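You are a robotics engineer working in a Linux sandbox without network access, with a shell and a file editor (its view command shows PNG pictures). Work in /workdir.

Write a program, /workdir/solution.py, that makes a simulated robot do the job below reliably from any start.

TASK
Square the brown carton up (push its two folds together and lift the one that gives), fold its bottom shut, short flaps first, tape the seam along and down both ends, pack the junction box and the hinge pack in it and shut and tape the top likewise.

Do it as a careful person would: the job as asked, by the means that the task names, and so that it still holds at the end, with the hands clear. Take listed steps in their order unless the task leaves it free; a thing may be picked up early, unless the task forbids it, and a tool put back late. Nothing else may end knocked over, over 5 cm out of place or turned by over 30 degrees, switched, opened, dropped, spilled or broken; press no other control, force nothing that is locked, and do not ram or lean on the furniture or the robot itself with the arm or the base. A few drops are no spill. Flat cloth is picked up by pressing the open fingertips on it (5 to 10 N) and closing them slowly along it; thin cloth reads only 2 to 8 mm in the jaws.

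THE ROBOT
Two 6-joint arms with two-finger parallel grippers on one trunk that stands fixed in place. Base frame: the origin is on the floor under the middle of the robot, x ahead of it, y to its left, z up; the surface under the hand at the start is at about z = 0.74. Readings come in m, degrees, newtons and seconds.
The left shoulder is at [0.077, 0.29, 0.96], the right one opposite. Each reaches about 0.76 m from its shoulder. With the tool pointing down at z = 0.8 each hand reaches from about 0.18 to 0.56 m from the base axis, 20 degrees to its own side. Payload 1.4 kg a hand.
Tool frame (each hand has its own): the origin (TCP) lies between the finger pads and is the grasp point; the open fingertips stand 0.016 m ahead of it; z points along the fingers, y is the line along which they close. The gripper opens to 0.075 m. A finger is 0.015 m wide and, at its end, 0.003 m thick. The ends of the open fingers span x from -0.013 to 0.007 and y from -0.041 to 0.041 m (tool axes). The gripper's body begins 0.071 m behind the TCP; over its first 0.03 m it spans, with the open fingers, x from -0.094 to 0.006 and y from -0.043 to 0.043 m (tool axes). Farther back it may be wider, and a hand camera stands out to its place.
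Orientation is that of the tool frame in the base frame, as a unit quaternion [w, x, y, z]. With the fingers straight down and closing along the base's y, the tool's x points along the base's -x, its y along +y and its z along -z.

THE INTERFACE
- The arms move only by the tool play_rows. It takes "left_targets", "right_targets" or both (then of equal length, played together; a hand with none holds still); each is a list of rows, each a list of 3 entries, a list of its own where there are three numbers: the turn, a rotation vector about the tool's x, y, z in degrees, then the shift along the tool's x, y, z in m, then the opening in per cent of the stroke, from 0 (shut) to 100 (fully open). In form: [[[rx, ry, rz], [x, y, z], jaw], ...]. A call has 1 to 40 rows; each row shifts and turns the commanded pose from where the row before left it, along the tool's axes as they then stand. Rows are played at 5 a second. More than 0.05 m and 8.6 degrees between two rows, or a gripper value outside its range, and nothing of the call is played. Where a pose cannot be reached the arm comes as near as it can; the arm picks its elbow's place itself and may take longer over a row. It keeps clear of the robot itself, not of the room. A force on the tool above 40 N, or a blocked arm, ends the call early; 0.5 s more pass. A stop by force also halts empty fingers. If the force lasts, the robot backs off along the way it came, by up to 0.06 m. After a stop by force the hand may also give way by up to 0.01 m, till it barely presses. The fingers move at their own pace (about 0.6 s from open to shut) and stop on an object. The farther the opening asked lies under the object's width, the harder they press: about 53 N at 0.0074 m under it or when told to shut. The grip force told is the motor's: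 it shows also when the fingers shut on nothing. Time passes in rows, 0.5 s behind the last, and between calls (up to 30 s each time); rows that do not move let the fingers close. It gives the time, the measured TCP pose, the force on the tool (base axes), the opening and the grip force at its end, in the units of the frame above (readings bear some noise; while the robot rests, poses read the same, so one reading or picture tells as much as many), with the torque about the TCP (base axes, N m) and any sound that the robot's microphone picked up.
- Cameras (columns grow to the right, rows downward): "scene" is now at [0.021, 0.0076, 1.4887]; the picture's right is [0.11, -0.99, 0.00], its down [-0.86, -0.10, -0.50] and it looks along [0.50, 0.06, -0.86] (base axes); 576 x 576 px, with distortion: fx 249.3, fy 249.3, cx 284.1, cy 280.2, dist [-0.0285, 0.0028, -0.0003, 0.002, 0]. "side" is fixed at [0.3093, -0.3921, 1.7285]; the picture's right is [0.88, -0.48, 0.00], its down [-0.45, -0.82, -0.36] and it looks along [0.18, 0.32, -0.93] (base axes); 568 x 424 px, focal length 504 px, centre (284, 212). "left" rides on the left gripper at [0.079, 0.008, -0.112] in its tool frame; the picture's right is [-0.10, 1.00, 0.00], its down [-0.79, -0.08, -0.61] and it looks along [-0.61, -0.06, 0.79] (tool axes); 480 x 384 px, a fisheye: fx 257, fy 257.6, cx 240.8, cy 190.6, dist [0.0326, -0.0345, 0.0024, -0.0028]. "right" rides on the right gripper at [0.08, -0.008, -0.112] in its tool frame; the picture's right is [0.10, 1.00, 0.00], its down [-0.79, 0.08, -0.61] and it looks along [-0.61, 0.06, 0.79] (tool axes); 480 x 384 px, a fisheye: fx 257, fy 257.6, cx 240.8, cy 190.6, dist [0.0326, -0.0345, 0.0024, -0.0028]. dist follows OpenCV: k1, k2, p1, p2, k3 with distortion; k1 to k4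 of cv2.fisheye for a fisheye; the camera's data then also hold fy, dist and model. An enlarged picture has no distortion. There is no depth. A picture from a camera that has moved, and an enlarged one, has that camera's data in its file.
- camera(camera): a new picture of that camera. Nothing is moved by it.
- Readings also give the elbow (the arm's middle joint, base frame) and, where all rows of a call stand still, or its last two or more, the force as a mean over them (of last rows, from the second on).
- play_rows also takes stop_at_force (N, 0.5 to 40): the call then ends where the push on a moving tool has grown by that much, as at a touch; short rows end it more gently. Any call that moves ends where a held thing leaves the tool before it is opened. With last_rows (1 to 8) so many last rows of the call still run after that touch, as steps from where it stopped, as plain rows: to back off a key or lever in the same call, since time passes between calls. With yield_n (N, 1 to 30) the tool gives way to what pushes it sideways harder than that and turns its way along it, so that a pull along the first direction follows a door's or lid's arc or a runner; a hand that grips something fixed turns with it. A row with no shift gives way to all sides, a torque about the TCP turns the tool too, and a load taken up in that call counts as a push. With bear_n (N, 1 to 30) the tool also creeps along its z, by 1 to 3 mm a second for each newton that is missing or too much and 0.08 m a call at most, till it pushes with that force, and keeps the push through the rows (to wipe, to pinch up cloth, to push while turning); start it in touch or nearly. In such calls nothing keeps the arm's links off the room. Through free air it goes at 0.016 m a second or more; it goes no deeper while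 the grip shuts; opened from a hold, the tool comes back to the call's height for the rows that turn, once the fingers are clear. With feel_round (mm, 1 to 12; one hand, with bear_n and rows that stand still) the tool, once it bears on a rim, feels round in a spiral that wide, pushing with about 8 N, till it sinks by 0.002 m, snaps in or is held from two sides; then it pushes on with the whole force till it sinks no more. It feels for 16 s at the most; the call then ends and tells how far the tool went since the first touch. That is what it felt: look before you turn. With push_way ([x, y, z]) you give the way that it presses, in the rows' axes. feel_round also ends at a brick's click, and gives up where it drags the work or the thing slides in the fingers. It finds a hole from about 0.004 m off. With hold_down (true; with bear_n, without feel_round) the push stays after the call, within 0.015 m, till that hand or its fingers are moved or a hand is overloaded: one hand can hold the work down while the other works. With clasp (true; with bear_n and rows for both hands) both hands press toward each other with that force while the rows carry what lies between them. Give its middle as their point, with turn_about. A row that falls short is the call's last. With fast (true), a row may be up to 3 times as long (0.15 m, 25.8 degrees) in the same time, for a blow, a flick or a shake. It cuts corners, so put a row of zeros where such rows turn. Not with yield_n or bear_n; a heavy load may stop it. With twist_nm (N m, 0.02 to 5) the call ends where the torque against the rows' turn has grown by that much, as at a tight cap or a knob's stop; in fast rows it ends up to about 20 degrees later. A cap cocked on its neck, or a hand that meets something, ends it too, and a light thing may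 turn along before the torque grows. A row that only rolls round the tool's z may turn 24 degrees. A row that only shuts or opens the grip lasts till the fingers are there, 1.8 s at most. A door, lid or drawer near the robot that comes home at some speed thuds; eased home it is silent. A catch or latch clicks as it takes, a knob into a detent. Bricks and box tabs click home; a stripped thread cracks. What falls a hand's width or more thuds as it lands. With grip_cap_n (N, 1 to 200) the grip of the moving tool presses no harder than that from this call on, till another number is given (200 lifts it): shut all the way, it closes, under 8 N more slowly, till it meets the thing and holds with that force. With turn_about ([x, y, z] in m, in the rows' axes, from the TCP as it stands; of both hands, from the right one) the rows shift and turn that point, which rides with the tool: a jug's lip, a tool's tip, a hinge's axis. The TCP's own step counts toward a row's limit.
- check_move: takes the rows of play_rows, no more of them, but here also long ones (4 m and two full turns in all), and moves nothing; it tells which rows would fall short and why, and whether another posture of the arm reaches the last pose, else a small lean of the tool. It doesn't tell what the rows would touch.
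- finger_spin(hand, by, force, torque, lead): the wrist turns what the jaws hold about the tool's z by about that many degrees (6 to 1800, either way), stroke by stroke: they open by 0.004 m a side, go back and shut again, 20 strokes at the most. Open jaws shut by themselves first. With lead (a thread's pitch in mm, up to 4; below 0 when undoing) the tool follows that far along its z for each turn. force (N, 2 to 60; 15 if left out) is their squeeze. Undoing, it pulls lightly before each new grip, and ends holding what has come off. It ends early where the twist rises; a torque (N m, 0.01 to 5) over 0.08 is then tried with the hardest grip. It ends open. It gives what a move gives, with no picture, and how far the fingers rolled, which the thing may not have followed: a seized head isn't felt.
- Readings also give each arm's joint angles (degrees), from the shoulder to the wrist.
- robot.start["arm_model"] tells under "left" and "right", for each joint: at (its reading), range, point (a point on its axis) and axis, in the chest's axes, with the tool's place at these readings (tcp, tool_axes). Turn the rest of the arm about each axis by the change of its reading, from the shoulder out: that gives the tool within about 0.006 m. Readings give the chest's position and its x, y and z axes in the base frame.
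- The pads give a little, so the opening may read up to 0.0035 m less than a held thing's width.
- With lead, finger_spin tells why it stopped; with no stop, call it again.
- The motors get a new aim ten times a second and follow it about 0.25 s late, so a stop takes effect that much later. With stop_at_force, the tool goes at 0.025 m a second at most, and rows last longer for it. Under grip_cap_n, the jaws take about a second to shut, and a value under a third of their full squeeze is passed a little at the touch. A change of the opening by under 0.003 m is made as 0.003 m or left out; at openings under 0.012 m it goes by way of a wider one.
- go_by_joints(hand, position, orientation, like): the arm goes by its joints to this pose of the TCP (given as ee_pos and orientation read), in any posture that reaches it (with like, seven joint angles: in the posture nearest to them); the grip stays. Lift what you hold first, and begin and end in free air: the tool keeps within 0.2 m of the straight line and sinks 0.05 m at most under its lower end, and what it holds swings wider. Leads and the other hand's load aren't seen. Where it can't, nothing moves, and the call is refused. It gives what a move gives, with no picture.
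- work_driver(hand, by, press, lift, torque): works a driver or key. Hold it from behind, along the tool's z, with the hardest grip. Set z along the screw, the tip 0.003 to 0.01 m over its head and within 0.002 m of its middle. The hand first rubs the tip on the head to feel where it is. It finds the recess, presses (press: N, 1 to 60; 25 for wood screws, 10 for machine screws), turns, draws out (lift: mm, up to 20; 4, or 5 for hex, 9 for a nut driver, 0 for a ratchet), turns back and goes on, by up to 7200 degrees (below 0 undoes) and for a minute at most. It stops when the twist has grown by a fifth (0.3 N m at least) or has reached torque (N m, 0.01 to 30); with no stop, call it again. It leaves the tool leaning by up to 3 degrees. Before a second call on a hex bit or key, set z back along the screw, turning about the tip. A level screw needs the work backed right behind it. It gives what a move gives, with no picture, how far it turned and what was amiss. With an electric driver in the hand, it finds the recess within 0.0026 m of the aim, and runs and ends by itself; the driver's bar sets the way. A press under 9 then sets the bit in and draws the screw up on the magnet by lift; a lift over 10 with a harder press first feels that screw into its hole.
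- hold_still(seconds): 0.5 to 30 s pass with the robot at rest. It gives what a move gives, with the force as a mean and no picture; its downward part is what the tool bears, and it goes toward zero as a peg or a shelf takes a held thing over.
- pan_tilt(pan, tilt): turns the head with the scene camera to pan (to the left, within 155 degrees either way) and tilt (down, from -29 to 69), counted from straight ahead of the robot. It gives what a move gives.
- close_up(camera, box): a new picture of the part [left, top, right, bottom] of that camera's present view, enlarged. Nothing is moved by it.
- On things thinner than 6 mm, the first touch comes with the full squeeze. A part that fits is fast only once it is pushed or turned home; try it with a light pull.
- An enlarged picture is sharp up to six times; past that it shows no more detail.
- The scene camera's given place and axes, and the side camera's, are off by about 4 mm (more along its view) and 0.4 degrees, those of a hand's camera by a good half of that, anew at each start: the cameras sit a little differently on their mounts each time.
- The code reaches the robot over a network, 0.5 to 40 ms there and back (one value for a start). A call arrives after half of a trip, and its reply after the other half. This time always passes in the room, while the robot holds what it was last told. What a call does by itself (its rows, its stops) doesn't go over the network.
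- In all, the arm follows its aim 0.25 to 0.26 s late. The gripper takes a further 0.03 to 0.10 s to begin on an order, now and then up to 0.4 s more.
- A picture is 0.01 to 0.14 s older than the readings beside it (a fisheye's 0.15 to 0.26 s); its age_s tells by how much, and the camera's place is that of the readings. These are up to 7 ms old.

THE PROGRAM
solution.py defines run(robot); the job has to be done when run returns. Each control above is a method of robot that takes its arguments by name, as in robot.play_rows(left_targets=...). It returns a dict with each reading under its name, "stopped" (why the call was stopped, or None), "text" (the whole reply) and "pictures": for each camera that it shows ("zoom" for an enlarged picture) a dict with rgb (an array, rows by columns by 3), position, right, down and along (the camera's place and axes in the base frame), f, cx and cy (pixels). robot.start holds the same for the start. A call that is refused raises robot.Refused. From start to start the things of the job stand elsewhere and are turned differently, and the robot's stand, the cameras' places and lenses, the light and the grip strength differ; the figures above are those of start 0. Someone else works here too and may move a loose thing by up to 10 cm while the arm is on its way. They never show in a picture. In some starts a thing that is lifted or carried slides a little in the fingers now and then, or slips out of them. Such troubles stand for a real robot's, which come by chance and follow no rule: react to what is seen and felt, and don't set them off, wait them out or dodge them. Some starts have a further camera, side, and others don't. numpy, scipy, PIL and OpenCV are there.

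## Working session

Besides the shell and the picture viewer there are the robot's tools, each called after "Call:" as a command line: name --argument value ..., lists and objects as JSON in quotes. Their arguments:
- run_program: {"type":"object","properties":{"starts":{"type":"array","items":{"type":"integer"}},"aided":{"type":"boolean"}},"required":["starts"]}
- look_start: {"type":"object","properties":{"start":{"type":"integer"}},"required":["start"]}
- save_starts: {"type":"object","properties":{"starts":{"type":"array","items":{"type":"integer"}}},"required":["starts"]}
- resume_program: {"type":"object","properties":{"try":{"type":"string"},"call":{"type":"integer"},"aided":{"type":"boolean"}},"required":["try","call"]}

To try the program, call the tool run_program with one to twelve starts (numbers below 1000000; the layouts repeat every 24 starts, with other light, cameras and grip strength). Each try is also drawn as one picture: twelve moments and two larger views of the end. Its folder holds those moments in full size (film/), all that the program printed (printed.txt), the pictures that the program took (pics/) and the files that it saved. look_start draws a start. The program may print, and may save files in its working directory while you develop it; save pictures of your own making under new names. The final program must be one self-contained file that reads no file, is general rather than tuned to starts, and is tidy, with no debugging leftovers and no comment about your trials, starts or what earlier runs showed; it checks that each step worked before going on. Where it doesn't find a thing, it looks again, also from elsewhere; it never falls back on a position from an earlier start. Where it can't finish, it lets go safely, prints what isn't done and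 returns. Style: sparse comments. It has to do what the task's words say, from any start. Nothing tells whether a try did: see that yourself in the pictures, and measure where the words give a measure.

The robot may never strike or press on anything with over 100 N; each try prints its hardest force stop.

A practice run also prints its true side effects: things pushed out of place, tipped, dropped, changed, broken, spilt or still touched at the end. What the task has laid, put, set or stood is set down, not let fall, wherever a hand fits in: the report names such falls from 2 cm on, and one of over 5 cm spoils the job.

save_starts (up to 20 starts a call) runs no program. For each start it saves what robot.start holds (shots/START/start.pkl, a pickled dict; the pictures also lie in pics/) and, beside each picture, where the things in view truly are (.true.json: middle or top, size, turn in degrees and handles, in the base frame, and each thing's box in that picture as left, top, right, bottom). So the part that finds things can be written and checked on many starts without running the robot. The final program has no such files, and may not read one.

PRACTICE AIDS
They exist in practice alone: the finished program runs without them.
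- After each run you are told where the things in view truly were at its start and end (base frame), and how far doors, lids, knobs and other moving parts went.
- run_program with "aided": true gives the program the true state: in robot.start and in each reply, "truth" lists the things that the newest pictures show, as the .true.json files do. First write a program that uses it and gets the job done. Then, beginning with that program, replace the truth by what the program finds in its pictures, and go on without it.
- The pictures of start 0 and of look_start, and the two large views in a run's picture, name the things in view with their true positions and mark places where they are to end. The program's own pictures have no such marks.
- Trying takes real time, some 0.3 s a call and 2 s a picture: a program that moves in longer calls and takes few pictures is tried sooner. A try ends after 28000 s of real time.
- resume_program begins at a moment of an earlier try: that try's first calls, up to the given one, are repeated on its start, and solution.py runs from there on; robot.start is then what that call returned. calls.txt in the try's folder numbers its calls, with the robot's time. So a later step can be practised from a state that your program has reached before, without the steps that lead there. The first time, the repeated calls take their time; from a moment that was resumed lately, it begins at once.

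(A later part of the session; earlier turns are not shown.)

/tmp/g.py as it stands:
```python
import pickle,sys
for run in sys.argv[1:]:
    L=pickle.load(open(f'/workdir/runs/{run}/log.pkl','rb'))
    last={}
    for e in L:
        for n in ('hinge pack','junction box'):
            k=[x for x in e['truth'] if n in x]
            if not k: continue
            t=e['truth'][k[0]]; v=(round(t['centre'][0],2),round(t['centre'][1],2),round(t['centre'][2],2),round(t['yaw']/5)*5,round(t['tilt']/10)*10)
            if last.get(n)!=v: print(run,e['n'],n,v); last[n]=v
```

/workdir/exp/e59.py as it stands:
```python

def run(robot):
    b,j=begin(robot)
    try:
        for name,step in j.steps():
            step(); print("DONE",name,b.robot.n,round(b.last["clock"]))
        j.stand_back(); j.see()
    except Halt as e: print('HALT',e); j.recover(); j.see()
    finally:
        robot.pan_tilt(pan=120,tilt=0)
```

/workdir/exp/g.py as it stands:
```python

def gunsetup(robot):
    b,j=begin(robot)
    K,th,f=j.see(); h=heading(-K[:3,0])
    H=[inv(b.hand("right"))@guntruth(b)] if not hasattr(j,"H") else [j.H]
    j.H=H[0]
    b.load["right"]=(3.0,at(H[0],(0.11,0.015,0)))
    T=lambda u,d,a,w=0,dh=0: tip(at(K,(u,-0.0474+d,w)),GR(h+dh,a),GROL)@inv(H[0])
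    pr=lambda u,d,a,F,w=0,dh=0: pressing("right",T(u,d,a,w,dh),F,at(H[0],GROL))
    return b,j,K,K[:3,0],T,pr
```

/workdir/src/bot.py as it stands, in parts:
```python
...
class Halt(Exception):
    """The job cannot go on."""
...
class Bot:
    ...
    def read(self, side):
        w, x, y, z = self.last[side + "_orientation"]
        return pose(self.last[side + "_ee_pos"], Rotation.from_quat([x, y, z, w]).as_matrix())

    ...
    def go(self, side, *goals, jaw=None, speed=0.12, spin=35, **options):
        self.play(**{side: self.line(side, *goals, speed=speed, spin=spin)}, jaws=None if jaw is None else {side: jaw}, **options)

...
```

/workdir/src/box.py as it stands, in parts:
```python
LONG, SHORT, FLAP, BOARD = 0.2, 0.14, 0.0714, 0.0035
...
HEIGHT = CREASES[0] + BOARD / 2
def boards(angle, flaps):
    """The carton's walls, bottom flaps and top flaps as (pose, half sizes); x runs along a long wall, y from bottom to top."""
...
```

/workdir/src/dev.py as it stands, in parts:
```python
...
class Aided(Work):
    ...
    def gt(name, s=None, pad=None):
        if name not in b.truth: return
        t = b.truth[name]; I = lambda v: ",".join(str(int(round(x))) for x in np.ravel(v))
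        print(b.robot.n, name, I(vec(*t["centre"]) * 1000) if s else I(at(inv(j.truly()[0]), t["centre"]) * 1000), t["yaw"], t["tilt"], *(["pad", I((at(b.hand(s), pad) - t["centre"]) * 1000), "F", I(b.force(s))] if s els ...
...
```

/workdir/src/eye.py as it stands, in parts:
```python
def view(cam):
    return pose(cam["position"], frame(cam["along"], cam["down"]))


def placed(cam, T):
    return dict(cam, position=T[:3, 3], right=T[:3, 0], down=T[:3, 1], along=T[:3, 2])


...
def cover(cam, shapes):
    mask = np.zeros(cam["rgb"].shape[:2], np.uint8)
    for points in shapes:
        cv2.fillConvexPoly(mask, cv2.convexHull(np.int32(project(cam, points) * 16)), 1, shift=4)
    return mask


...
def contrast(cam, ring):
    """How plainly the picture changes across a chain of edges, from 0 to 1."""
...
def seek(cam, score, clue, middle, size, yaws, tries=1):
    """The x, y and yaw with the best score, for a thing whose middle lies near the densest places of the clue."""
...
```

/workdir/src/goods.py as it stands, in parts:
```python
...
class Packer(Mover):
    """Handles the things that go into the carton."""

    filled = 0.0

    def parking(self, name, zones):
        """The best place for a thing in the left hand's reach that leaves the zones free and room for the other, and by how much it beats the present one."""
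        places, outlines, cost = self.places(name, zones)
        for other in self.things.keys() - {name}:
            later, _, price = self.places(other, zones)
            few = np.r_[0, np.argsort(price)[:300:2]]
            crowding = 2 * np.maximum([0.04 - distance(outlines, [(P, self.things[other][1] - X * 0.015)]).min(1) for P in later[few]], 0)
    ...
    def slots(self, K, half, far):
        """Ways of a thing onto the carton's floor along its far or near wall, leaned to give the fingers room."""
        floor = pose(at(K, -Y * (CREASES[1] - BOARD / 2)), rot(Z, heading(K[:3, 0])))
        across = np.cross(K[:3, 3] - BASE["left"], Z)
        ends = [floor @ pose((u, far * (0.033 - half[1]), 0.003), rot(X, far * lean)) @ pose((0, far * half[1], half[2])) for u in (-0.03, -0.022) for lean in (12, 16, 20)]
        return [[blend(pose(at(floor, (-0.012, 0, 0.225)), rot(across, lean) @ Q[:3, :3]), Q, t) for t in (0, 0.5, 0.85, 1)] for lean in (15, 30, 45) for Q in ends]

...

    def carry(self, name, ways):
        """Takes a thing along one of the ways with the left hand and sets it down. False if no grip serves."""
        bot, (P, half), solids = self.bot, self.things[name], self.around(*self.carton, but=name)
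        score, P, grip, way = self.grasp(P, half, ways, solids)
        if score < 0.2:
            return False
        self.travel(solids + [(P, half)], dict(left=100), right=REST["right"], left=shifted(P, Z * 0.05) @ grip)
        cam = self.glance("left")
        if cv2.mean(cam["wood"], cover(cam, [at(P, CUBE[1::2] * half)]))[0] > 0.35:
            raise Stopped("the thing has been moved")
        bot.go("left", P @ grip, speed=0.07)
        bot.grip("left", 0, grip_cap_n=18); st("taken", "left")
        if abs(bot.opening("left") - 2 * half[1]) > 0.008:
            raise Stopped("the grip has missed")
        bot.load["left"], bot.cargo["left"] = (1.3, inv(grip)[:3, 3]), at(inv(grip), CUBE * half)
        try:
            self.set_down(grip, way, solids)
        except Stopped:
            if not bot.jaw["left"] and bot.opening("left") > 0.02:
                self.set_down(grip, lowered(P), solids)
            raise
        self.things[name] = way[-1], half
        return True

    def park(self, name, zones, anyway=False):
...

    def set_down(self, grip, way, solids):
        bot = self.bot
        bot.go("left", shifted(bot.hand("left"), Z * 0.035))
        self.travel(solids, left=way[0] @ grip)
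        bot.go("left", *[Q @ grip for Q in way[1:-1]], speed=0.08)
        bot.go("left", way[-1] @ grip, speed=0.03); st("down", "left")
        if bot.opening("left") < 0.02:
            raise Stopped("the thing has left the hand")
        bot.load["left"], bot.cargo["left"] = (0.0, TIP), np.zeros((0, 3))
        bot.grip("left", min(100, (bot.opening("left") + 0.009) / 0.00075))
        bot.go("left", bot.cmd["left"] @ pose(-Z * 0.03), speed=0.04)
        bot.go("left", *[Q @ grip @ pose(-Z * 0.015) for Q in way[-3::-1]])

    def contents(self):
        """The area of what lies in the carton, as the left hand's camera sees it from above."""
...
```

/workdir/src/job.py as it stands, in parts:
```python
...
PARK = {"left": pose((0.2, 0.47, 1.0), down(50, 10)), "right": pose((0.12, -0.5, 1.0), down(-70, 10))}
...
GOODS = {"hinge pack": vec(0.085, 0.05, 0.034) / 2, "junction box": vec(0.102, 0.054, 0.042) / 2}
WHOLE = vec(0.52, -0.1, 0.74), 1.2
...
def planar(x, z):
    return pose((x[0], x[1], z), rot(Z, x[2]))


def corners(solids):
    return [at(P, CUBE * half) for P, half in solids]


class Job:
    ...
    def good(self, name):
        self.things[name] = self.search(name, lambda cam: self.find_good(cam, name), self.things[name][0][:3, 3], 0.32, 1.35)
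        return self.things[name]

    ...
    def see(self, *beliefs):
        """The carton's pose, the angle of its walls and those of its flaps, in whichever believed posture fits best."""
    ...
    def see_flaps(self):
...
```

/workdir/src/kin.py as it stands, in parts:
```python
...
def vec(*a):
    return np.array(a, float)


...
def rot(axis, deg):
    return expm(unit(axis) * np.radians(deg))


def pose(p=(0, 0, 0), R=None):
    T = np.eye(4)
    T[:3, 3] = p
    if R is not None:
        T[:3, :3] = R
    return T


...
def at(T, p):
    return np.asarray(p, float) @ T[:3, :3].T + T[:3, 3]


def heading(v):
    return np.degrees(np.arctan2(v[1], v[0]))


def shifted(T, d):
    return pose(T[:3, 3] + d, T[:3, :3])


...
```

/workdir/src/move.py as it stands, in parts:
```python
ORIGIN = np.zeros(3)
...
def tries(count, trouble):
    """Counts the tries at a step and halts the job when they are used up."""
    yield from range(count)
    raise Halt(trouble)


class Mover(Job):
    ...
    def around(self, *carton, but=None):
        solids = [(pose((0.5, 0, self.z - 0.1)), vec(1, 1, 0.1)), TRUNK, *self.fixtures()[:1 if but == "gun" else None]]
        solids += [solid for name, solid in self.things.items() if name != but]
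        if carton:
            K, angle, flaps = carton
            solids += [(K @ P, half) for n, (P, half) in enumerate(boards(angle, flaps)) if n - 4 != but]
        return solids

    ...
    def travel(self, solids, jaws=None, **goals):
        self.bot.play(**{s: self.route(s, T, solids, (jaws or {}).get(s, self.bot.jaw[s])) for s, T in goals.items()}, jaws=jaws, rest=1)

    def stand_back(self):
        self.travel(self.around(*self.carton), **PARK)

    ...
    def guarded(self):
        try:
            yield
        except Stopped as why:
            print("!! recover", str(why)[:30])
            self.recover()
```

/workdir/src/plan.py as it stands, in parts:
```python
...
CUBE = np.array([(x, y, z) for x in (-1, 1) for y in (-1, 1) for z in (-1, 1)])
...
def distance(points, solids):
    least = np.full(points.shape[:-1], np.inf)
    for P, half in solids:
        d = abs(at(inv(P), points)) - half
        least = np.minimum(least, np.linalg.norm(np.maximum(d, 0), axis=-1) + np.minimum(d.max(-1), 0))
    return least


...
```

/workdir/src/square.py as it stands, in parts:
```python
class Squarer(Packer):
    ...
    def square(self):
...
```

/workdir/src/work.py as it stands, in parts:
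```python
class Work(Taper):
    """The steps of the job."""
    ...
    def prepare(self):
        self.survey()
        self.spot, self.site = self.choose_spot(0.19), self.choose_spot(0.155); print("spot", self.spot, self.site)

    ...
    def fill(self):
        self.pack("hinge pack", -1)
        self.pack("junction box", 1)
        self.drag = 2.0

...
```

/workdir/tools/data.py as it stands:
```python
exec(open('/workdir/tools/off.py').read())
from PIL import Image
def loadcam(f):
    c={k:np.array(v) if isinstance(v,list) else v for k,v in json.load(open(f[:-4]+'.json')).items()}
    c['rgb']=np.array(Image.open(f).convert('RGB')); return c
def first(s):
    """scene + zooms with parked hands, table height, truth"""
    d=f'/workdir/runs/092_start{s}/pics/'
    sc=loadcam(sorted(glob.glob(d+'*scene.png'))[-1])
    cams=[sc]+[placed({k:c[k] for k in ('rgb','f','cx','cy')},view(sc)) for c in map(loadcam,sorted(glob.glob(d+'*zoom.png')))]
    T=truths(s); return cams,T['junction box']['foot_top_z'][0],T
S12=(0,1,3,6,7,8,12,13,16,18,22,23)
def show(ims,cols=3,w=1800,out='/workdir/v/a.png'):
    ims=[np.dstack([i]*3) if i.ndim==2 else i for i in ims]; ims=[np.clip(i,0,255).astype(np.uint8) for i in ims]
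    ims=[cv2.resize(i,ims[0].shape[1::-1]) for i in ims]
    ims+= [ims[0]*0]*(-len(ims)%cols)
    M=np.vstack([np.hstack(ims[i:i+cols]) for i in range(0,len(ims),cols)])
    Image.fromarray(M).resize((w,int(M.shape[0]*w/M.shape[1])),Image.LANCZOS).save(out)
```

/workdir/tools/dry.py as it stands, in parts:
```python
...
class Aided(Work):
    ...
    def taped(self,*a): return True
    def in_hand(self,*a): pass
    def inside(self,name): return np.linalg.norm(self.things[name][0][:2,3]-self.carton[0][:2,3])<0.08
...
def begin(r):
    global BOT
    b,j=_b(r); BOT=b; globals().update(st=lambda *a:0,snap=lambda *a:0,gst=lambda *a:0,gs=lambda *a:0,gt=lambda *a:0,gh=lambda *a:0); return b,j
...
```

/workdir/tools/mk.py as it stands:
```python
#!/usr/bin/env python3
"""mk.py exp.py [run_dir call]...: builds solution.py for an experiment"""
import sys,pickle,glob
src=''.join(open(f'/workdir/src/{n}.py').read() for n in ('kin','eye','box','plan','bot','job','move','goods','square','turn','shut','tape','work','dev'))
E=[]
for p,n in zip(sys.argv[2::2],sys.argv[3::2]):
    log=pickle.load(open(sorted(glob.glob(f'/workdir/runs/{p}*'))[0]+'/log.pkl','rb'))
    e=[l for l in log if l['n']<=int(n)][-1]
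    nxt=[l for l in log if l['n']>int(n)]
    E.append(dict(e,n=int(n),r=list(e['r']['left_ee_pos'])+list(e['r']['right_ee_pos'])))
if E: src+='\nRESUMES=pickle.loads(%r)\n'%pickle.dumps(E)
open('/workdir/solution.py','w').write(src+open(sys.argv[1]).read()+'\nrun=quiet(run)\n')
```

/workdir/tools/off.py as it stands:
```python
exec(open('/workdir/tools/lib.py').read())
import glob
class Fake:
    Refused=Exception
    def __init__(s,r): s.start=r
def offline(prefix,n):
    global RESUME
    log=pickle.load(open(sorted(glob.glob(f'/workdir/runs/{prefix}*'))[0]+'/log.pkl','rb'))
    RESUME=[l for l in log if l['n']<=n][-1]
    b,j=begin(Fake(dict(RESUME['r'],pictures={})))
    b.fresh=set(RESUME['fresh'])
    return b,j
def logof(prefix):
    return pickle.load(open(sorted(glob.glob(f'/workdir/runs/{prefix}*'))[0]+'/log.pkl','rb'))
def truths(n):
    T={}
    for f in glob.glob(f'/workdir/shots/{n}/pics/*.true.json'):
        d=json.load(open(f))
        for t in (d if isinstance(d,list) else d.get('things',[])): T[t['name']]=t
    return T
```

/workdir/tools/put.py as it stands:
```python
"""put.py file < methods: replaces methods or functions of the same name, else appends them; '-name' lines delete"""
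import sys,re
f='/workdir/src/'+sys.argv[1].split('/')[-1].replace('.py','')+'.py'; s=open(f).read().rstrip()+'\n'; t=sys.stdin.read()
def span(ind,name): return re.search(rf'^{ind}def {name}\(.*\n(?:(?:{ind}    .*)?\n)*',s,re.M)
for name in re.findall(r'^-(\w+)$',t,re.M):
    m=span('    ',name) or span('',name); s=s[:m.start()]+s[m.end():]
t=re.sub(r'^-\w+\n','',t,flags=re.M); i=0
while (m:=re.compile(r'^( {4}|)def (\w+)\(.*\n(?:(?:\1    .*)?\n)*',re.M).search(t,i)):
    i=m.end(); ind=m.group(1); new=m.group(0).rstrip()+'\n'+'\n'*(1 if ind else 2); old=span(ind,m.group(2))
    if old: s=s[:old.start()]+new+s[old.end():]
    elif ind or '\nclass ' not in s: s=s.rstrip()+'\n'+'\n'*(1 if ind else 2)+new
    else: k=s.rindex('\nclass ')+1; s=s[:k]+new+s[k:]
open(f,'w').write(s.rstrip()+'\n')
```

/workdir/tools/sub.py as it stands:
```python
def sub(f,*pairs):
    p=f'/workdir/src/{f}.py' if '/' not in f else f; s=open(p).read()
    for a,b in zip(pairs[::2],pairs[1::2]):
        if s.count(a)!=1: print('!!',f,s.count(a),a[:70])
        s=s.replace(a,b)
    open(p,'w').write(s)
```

View /workdir/v/a.png

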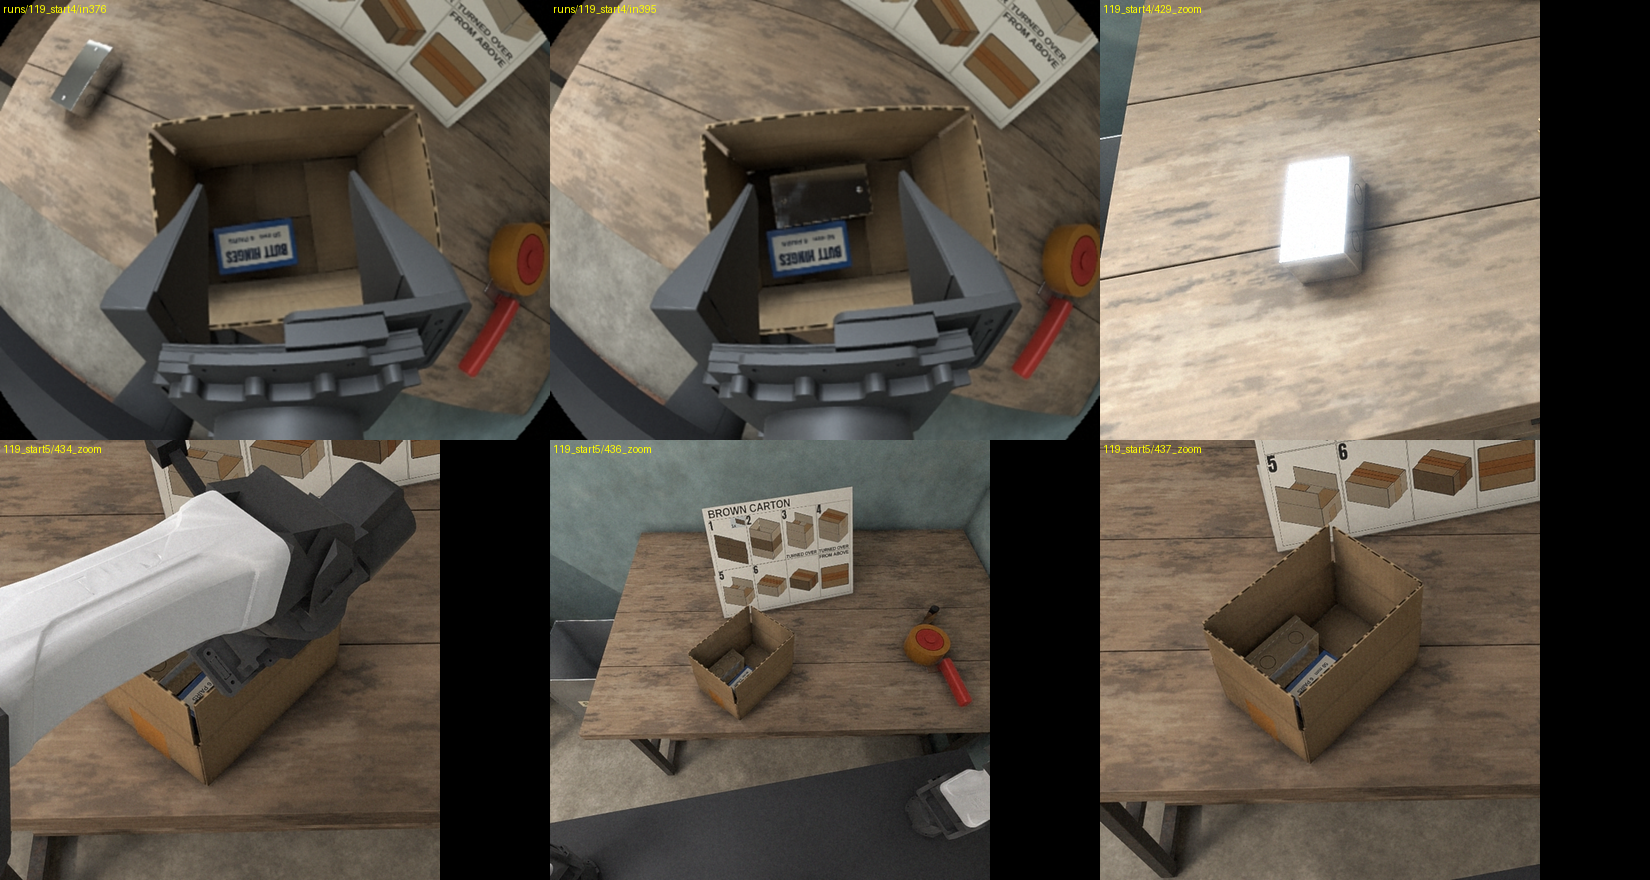

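```bash
cd /workdir && python3 /tmp/g.py 119_start5 | grep junction | head -14; grep '!!' runs/119_start5/out.txt | cut -c1-100 | head; python3 tools/put.py goods <<'E'
    def pack(self, name, far):
        """A thing counts as packed on two of three signs: it was let go inside, the carton looks fuller, it is gone from the bench."""
        for _ in tries(6, f"the {name} does not go into the carton"):
            self.travel(self.around(*self.carton), left=PARK["left"])
            K = self.see()[0]
            with self.guarded():
                if not self.carry(name, self.slots(K, self.good(name)[1], far)):
                    self.park(name, [(K, vec(0.15, 0.1, 0.12))], anyway=True)
                    continue
            area = self.contents()
            self.stand_back()
            inside = lambda P, K=self.see()[0]: distance(P[:3, 3], [(K, vec(LONG, 1, SHORT) / 2)]) < 0
            score, P, _ = self.find_good(self.look(*WHOLE), name); print("signs", inside(self.things[name][0]), round(score, 2), inside(P))
            if sum((inside(self.things[name][0]), area > self.filled + 0.0008, score < 1.1 or inside(P))) > 1:
                self.filled = area
                del self.things[name]; gt(name)
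                return
E
python3 tools/put.py job <<'E'
    def find_good(self, cam, name):
        """The junction box is a mirror: only its top differs from the bench."""
        others = cover(cam, corners((P, half + 0.002) for n, (P, half) in self.things.items() if n != name))
        K, angle, flaps = self.carton
        screened = cover(cam, [board for board in at(K, corners(boards(angle, flaps))) if board[:, 2].max() > self.z + 0.08])
        pale, found = cam["pale"] * cam["bench"] * (1 - others), []
        weight = pale - cam["wood"] + cam["card"] * (1.3 * screened - 1) + (cam["blue"] if name == "hinge pack" else 0)
        for half in (GOODS[name], GOODS[name][[0, 2, 1]]):
            def score(x):
                box = at(planar(x, self.z + half[2]), CUBE * half)
                return cv2.mean(weight, cover(cam, [box if name == "hinge pack" else box[1::2]]))[0] + contrast(cam, box[[1, 3, 7, 5, 1]])
            clue = pale * (1 - screened) * (cam["blue"] if name == "hinge pack" else 1)
            value, x = seek(cam, score, clue, Z * (self.z + 1.6 * half[2]), 0.07, range(0, 180, 15), 3)
            found.append((value, planar(x, self.z + half[2]), half))
        return max(found, key=lambda one: one[0])
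E
sed -i 's/    filled = 0.0$/    filled = 0.002/' src/goods.py
cat > /tmp/a.py <<'E'
exec(open('/workdir/tools/data.py').read())
def look(j,f):
    c=loadcam(f); j.zoom=lambda *a: placed({k:c[k] for k in ('rgb','f','cx','cy')},view(j.scene)); return Work.look(j,0,0)
b,j=offline('119_start7',470)
for n in (514,516,517):
    cam=look(j,f'runs/119_start7/pics/{n}_zoom.png')
    for name in GOODS:
        s,P,h=j.find_good(cam,name); print(n,name,round(s,2),P[:2,3],heading(P[:3,0]),h)
b,j=offline('119_start5',388)
for n in (436,437):
    cam=look(j,f'runs/119_start5/pics/{n}_zoom.png')
    for name in GOODS:
        s,P,h=j.find_good(cam,name); print(n,name,round(s,2),P[:2,3],heading(P[:3,0]),h)
E
python3 /tmp/a.py; sed -n 155,172p runs/119_start7/out.txt | cut -c1-150
```

```text
119_start5 1 junction box (0.48, 0.09, 0.76, 160, 0)
119_start5 50 junction box (0.48, 0.09, 0.79, 160, 0)
119_start5 51 junction box (0.5, 0.27, 0.8, 175, 0)
119_start5 52 junction box (0.5, 0.27, 0.77, 175, 0)
119_start5 53 junction box (0.5, 0.27, 0.76, 175, 0)
119_start5 54 junction box (0.5, 0.27, 0.76, 180, 0)
119_start5 376 junction box (0.5, 0.27, 0.76, 175, 0)
119_start5 377 junction box (0.5, 0.27, 0.79, 175, 0)
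119_start5 378 junction box (0.46, -0.02, 0.96, 130, 20)
119_start5 379 junction box (0.47, 0.01, 0.81, 130, 20)
119_start5 380 junction box (0.48, 0.01, 0.8, 130, 20)
119_start5 381 junction box (0.48, 0.01, 0.8, 125, 0)
119_start5 382 junction box (0.47, 0.01, 0.8, 130, 0)
119_start5 383 junction box (0.49, 0.03, 0.77, 130, 90)
!! route right 7.8 11
!! again carton 0.670017951083298
!! route left 3.1 -1
514 hinge pack 1.28 [0.5978 0.0936] 131.8968923145304 [0.0425 0.025  0.017 ]
514 junction box 1.75 [0.5867 0.174 ] -16.32304393720368 [0.051 0.027 0.021]
516 hinge pack 1.16 [0.5993 0.0943] 135.52529057731346 [0.0425 0.025  0.017 ]
516 junction box 1.77 [0.5864 0.1739] 163.7381820405418 [0.051 0.027 0.021]
517 hinge pack 0.92 [0.5852 0.0949] 116.07044262143876 [0.0425 0.025  0.017 ]
517 junction box 1.74 [0.5867 0.1739] 163.64269167415873 [0.051 0.027 0.021]
436 hinge pack 1.28 [ 0.4595 -0.0083] 129.77427057860606 [0.0425 0.017  0.025 ]
436 junction box 1.42 [ 0.7277 -0.2252] 62.067161484053926 [0.051 0.027 0.021]
437 hinge pack 0.98 [ 0.4794 -0.0002] 126.30341457746114 [0.0425 0.025  0.017 ]
437 junction box 1.39 [ 0.7178 -0.2241] 59.42747294657588 [0.051 0.021 0.027]
322 handle R-627,114,-68 F0,0,1 o22
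swung 1.0
328 lifted K 514 -64 -109 roller 658 -109 -325 hat 69 87 52 F 0 0 -6 
!! stopped stopped in row 10 (right hand): the held thing left the tool; the commanded pose is now th
!! recover stopped in row 10 (right hand)
[337] see [ 0.522 -0.063] -109 err [ 7 1 -6] [0 0 0] a 91/92 f [90 90 90 90]/[90 90 90 90]
!! again tape gun 0.0
restore [ 0.3409 -0.356 ] -7.0 1.0
shift 1.49 -0.04 5 [ 0.3736 -0.6611] -17.0
345 handle R-326,112,40 F0,0,2 o22
346 up K 514 -64 -109 roller 318 -121 -152 hat 34 41 2 F 0 -1 -6 
347 there K 515 -64 -109 roller 649 -123 -273 hat 21 40 2 F -4 4 -3 
349 laid K 515 -64 -109 roller 646 -135 -283 hat -7 11 0 F 0 -3 2 
!! again tape gun 0.0
restore [ 0.3763 -0.6668] -17.0 1.0
[357] see [ 0.522 -0.063] -109 err [ 7 1 -6] [0 0 0] a 91/92 f [90 90 90 90]/[90 90 90 90]
taped 0.15
[358] see [ 0.522 -0.063] -109 err [ 7 1 -6] [0 0 0] a 91/92 f [90 90 90 90]/[90 90 90 90]
```

```bash
cd /workdir && for s in 2 4 5 9 10 11 12; do sed -n '/DONE turn the carton/,/DONE pack/p' runs/119_start$s/out.txt | grep -E 'down|hinge pack -|box -' | tail -4 | tr '\n' '|' | cut -c1-220; echo; done
python3 - <<'E'
exec(open('/workdir/tools/sub.py').read())
sub('/workdir/src/job.py','pale, found = cam["pale"] * cam["bench"]','pale, found = (cam["grey"] + cam["blue"]) * cam["bench"]')
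sub('/workdir/src/goods.py','def carry(self, name, ways):','def carry(self, name, ways, snug=ORIGIN):',
'            self.set_down(grip, way, solids)\n        except','            self.set_down(grip, way, solids, snug)\n        except',
'def set_down(self, grip, way, solids):','def set_down(self, grip, way, solids, snug=ORIGIN):',
'bot.go("left", way[-1] @ grip, speed=0.03); st','bot.go("left", way[-1] @ grip, shifted(way[-1], snug) @ grip, speed=0.03); st',
'self.good(name)[1], far)):','self.good(name)[1], far), -far * K[:3, 2] * 0.01):')
E
python3 tools/put.py job <<'E'
    def search(self, name, find, point, size, enough):
        """Looks where the thing was, and failing that over the whole bench with the arms drawn aside."""
        found = find(self.look(point, size))
        if found[0] < enough:
            print("!! again", name, found[0])
            self.stand_back()
            found = max((find(self.look(p, size)) for p in (find(self.look(*WHOLE))[1][:3, 3], point)), key=lambda one: one[0])
        if np.linalg.norm(found[1][:2, 3] - point[:2]) > size / 4:
            print("!! moved", name); found = find(self.look(found[1][:3, 3], size))
        if found[0] < enough * 0.8:
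            raise Halt(f"the {name} is not to be seen")
        if found[0] < enough * 1.1: print(f"<{name} {found[0]:.2f}>", end=" ")
        return found[1:]
E
python3 /tmp/a.py
```

```text
365 down f90,90,90,90,1,1,1,5 L-23,-9,19 F-4,3,8 o50|370 hinge pack -21,-24,21 -47.0 4 |381 down L-30,-6,-32 F-6,4,5 o53|386 junction box -21,-20,-36 -52.0 3 |

371 down L-35,-15,27 F-4,4,3 o50|376 hinge pack -37,-23,27 128.0 0 |390 down L-23,-4,-25 F-5,2,4 o54|395 junction box -19,-20,-27 128.0 3 |

364 down f90,90,90,90,1,1,1,5 L-23,-8,16 F-3,2,7 o50|369 hinge pack -25,-23,17 134.0 4 |380 down L-19,4,-33 F-6,3,8 o53|385 junction box -30,-13,-45 131.0 88 |

359 down f90,90,90,90,1,1,1,2 L-27,-14,20 F-5,4,4 o49|364 hinge pack -35,-23,24 -52.0 0 |375 down L-17,-4,-34 F-7,4,5 o54|380 junction box -24,-19,-30 127.0 4 |

352 down L-30,-17,21 F-5,5,4 o49|357 hinge pack -36,-23,25 -53.0 0 |368 down L-17,-5,-31 F-6,4,5 o53|373 junction box -21,-20,-28 -53.0 3 |

371 down L-30,-14,20 F-6,4,4 o49|376 hinge pack -38,-23,32 129.0 0 |387 down f90,90,90,90,1,1,1,7 L-11,-3,-30 F-6,1,5 o54|392 junction box -21,-20,-26 -55.0 3 |

378 down f90,90,90,90,1,1,1,8 L-33,-4,25 F-5,2,5 o50|383 hinge pack -26,-24,23 132.0 4 |394 down L-15,11,-28 F-5,4,6 o53|399 junction box -17,-19,-37 -50.0 0 |

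514 hinge pack 1.28 [0.5978 0.0936] 131.8968923145304 [0.0425 0.025  0.017 ]
514 junction box 1.75 [0.5867 0.174 ] -16.32304393720368 [0.051 0.027 0.021]
516 hinge pack 1.16 [0.5993 0.0943] 135.52529057731346 [0.0425 0.025  0.017 ]
516 junction box 1.77 [0.5864 0.1739] 163.7381820405418 [0.051 0.027 0.021]
517 hinge pack 0.92 [0.5852 0.0949] 116.07044262143876 [0.0425 0.025  0.017 ]
517 junction box 1.74 [0.5867 0.1739] 163.64269167415873 [0.051 0.027 0.021]
436 hinge pack 1.28 [ 0.4595 -0.0083] 129.77427057860606 [0.0425 0.017  0.025 ]
436 junction box 1.0 [0.4531 0.0175] 132.0229167141778 [0.051 0.021 0.027]
437 hinge pack 0.98 [ 0.4794 -0.0002] 126.30341457746114 [0.0425 0.025  0.017 ]
437 junction box 0.9 [0.4516 0.0199] 129.10833442420423 [0.051 0.021 0.027]
```

```bash
cd /workdir && python3 - <<'E'
exec(open('/workdir/tools/sub.py').read())
sub('/workdir/tools/dry.py','    def in_hand(self,*a): pass','''    def see_flaps(self): pass
    def look(self,*a): pass
    def find_good(self,*a): return 0,np.eye(4),0''')
E
cat > exp/e67.py <<'E'
def run(robot):
    b,j=begin(robot)
    j.prepare(); j.square()
    j.carton=pose((*j.site[:2],j.z+HEIGHT),rot(Z,-55)@rot(X,90)),90,vec(90,90,90,90,0,0,0,0)
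    j.fill()
E
(python3 tools/dry.py exp/e67.py 7 16 & python3 tools/dry.py exp/e67.py 11 23; wait) | cut -c1-1100
```

```text
11 197s cpu 10: spot [ 0.475 -0.04 0.7261] [ 0.475 -0.04 0.7261] | grasp 0.88 0 (0, 0, 0) | grasp -0.12 0 (0, 54, 0) | draw left 0.0 [ 0. -0.0225 0.016 ] [ 0.43 -0.25 -0.87] | grasp 0.83 0 (0, 24, 0) | slide 20 {'left': ([-0.14, -0.09], 20), 'right': ([0.0, 0.09], 20)} | grasp 0.4 8 (-0.012, 24, 0) | contents 0.0 | signs True 0 False | grasp 0.48 1 (0, 12, 0) | contents 0.0 | signs True 0 False | 
23 213s cpu 11: spot [ 0.475 -0.04 0.7401] [ 0.475 -0.04 0.7401] | grasp 0.95 0 (0, 30, 0) | grasp -3.41 0 (0, 0, 0) | draw left 0.0 [ 0. -0.0225 0.016 ] [ 0.43 -0.26 -0.87] | grasp -1.23 0 (0, 0, 0) | draw left 0.0 [ 0. -0.0225 0.016 ] [ 0.43 -0.26 -0.87] | grasp 0.95 0 (0, 0, 0) | slide 11 {'left': ([-0.14, -0.09], 11), 'right': ([0.0, 0.09], 11)} | grasp 0.35 7 (0, 12, 0) | contents 0.0 | signs True 0 False | grasp 0.3 1 (0, 30, 0) | contents 0.0 | signs True 0 False | 
7 215s cpu 12: spot [ 0.49 -0.05 0.7297] [ 0.49 -0.05 0.7297] | grasp 0.89 0 (0, 30, 0) | grasp -1.11 0 (0, 60, 0) | draw left 0.0 [ 0. -0.0225 0.016 ] [ 0.43 -0.25 -0.87] | grasp 0.18 0 (0, 36, 0) | draw left 0.0 [ 0. -0.0225 0.016 ] [ 0.43 -0.25 -0.87] | grasp 1.01 0 (0, 6, 0) | slide 19 {'right': ([0.0, -0.03], 19)} | grasp 0.41 8 (-0.012, 24, 0) | contents 0.0 | signs True 0 False | grasp 0.3 1 (0, 30, 0) | contents 0.0 | signs True 0 False | 
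16 213s cpu 11: spot [ 0.515 -0.05 0.7365] [ 0.515 -0.05 0.7365] | grasp 1.19 0 (0, 42, 0) | grasp -0.78 0 (-0.024, 60, 0) | draw right -0.17 [ 0. -0.0194 0.016 ] [ 0.59 0.24 -0.77] | grasp -0.11 0 (-0.024, 48, 0) | draw left 0.0 [ 0. -0.0225 0.016 ] [ 0.44 -0.25 -0.87] | grasp 0.85 0 (-0.012, 30, 0) | slide 20 {'right': ([0.0, -0.03], 20)} | grasp 0.28 1 (0, 30, 0) | contents 0.0 | signs True 0 False | grasp 0.3 1 (0, 30, 0) | contents 0.0 | signs True 0 False | [ WARN:0@9.147] global loadsave.cpp:1063 imwrite_ Unsupported depth image for selected encoder is fallbacked to CV_8U.
[ WARN:0@10.294] global loadsave.cpp:1063 imwrite_ Unsupported depth image for selected encoder is fallbacked to CV_8U.
```

```bash
cd /workdir && rm -f in*.png; python3 tools/mk.py exp/e59.py
```

```text
(no output)
```

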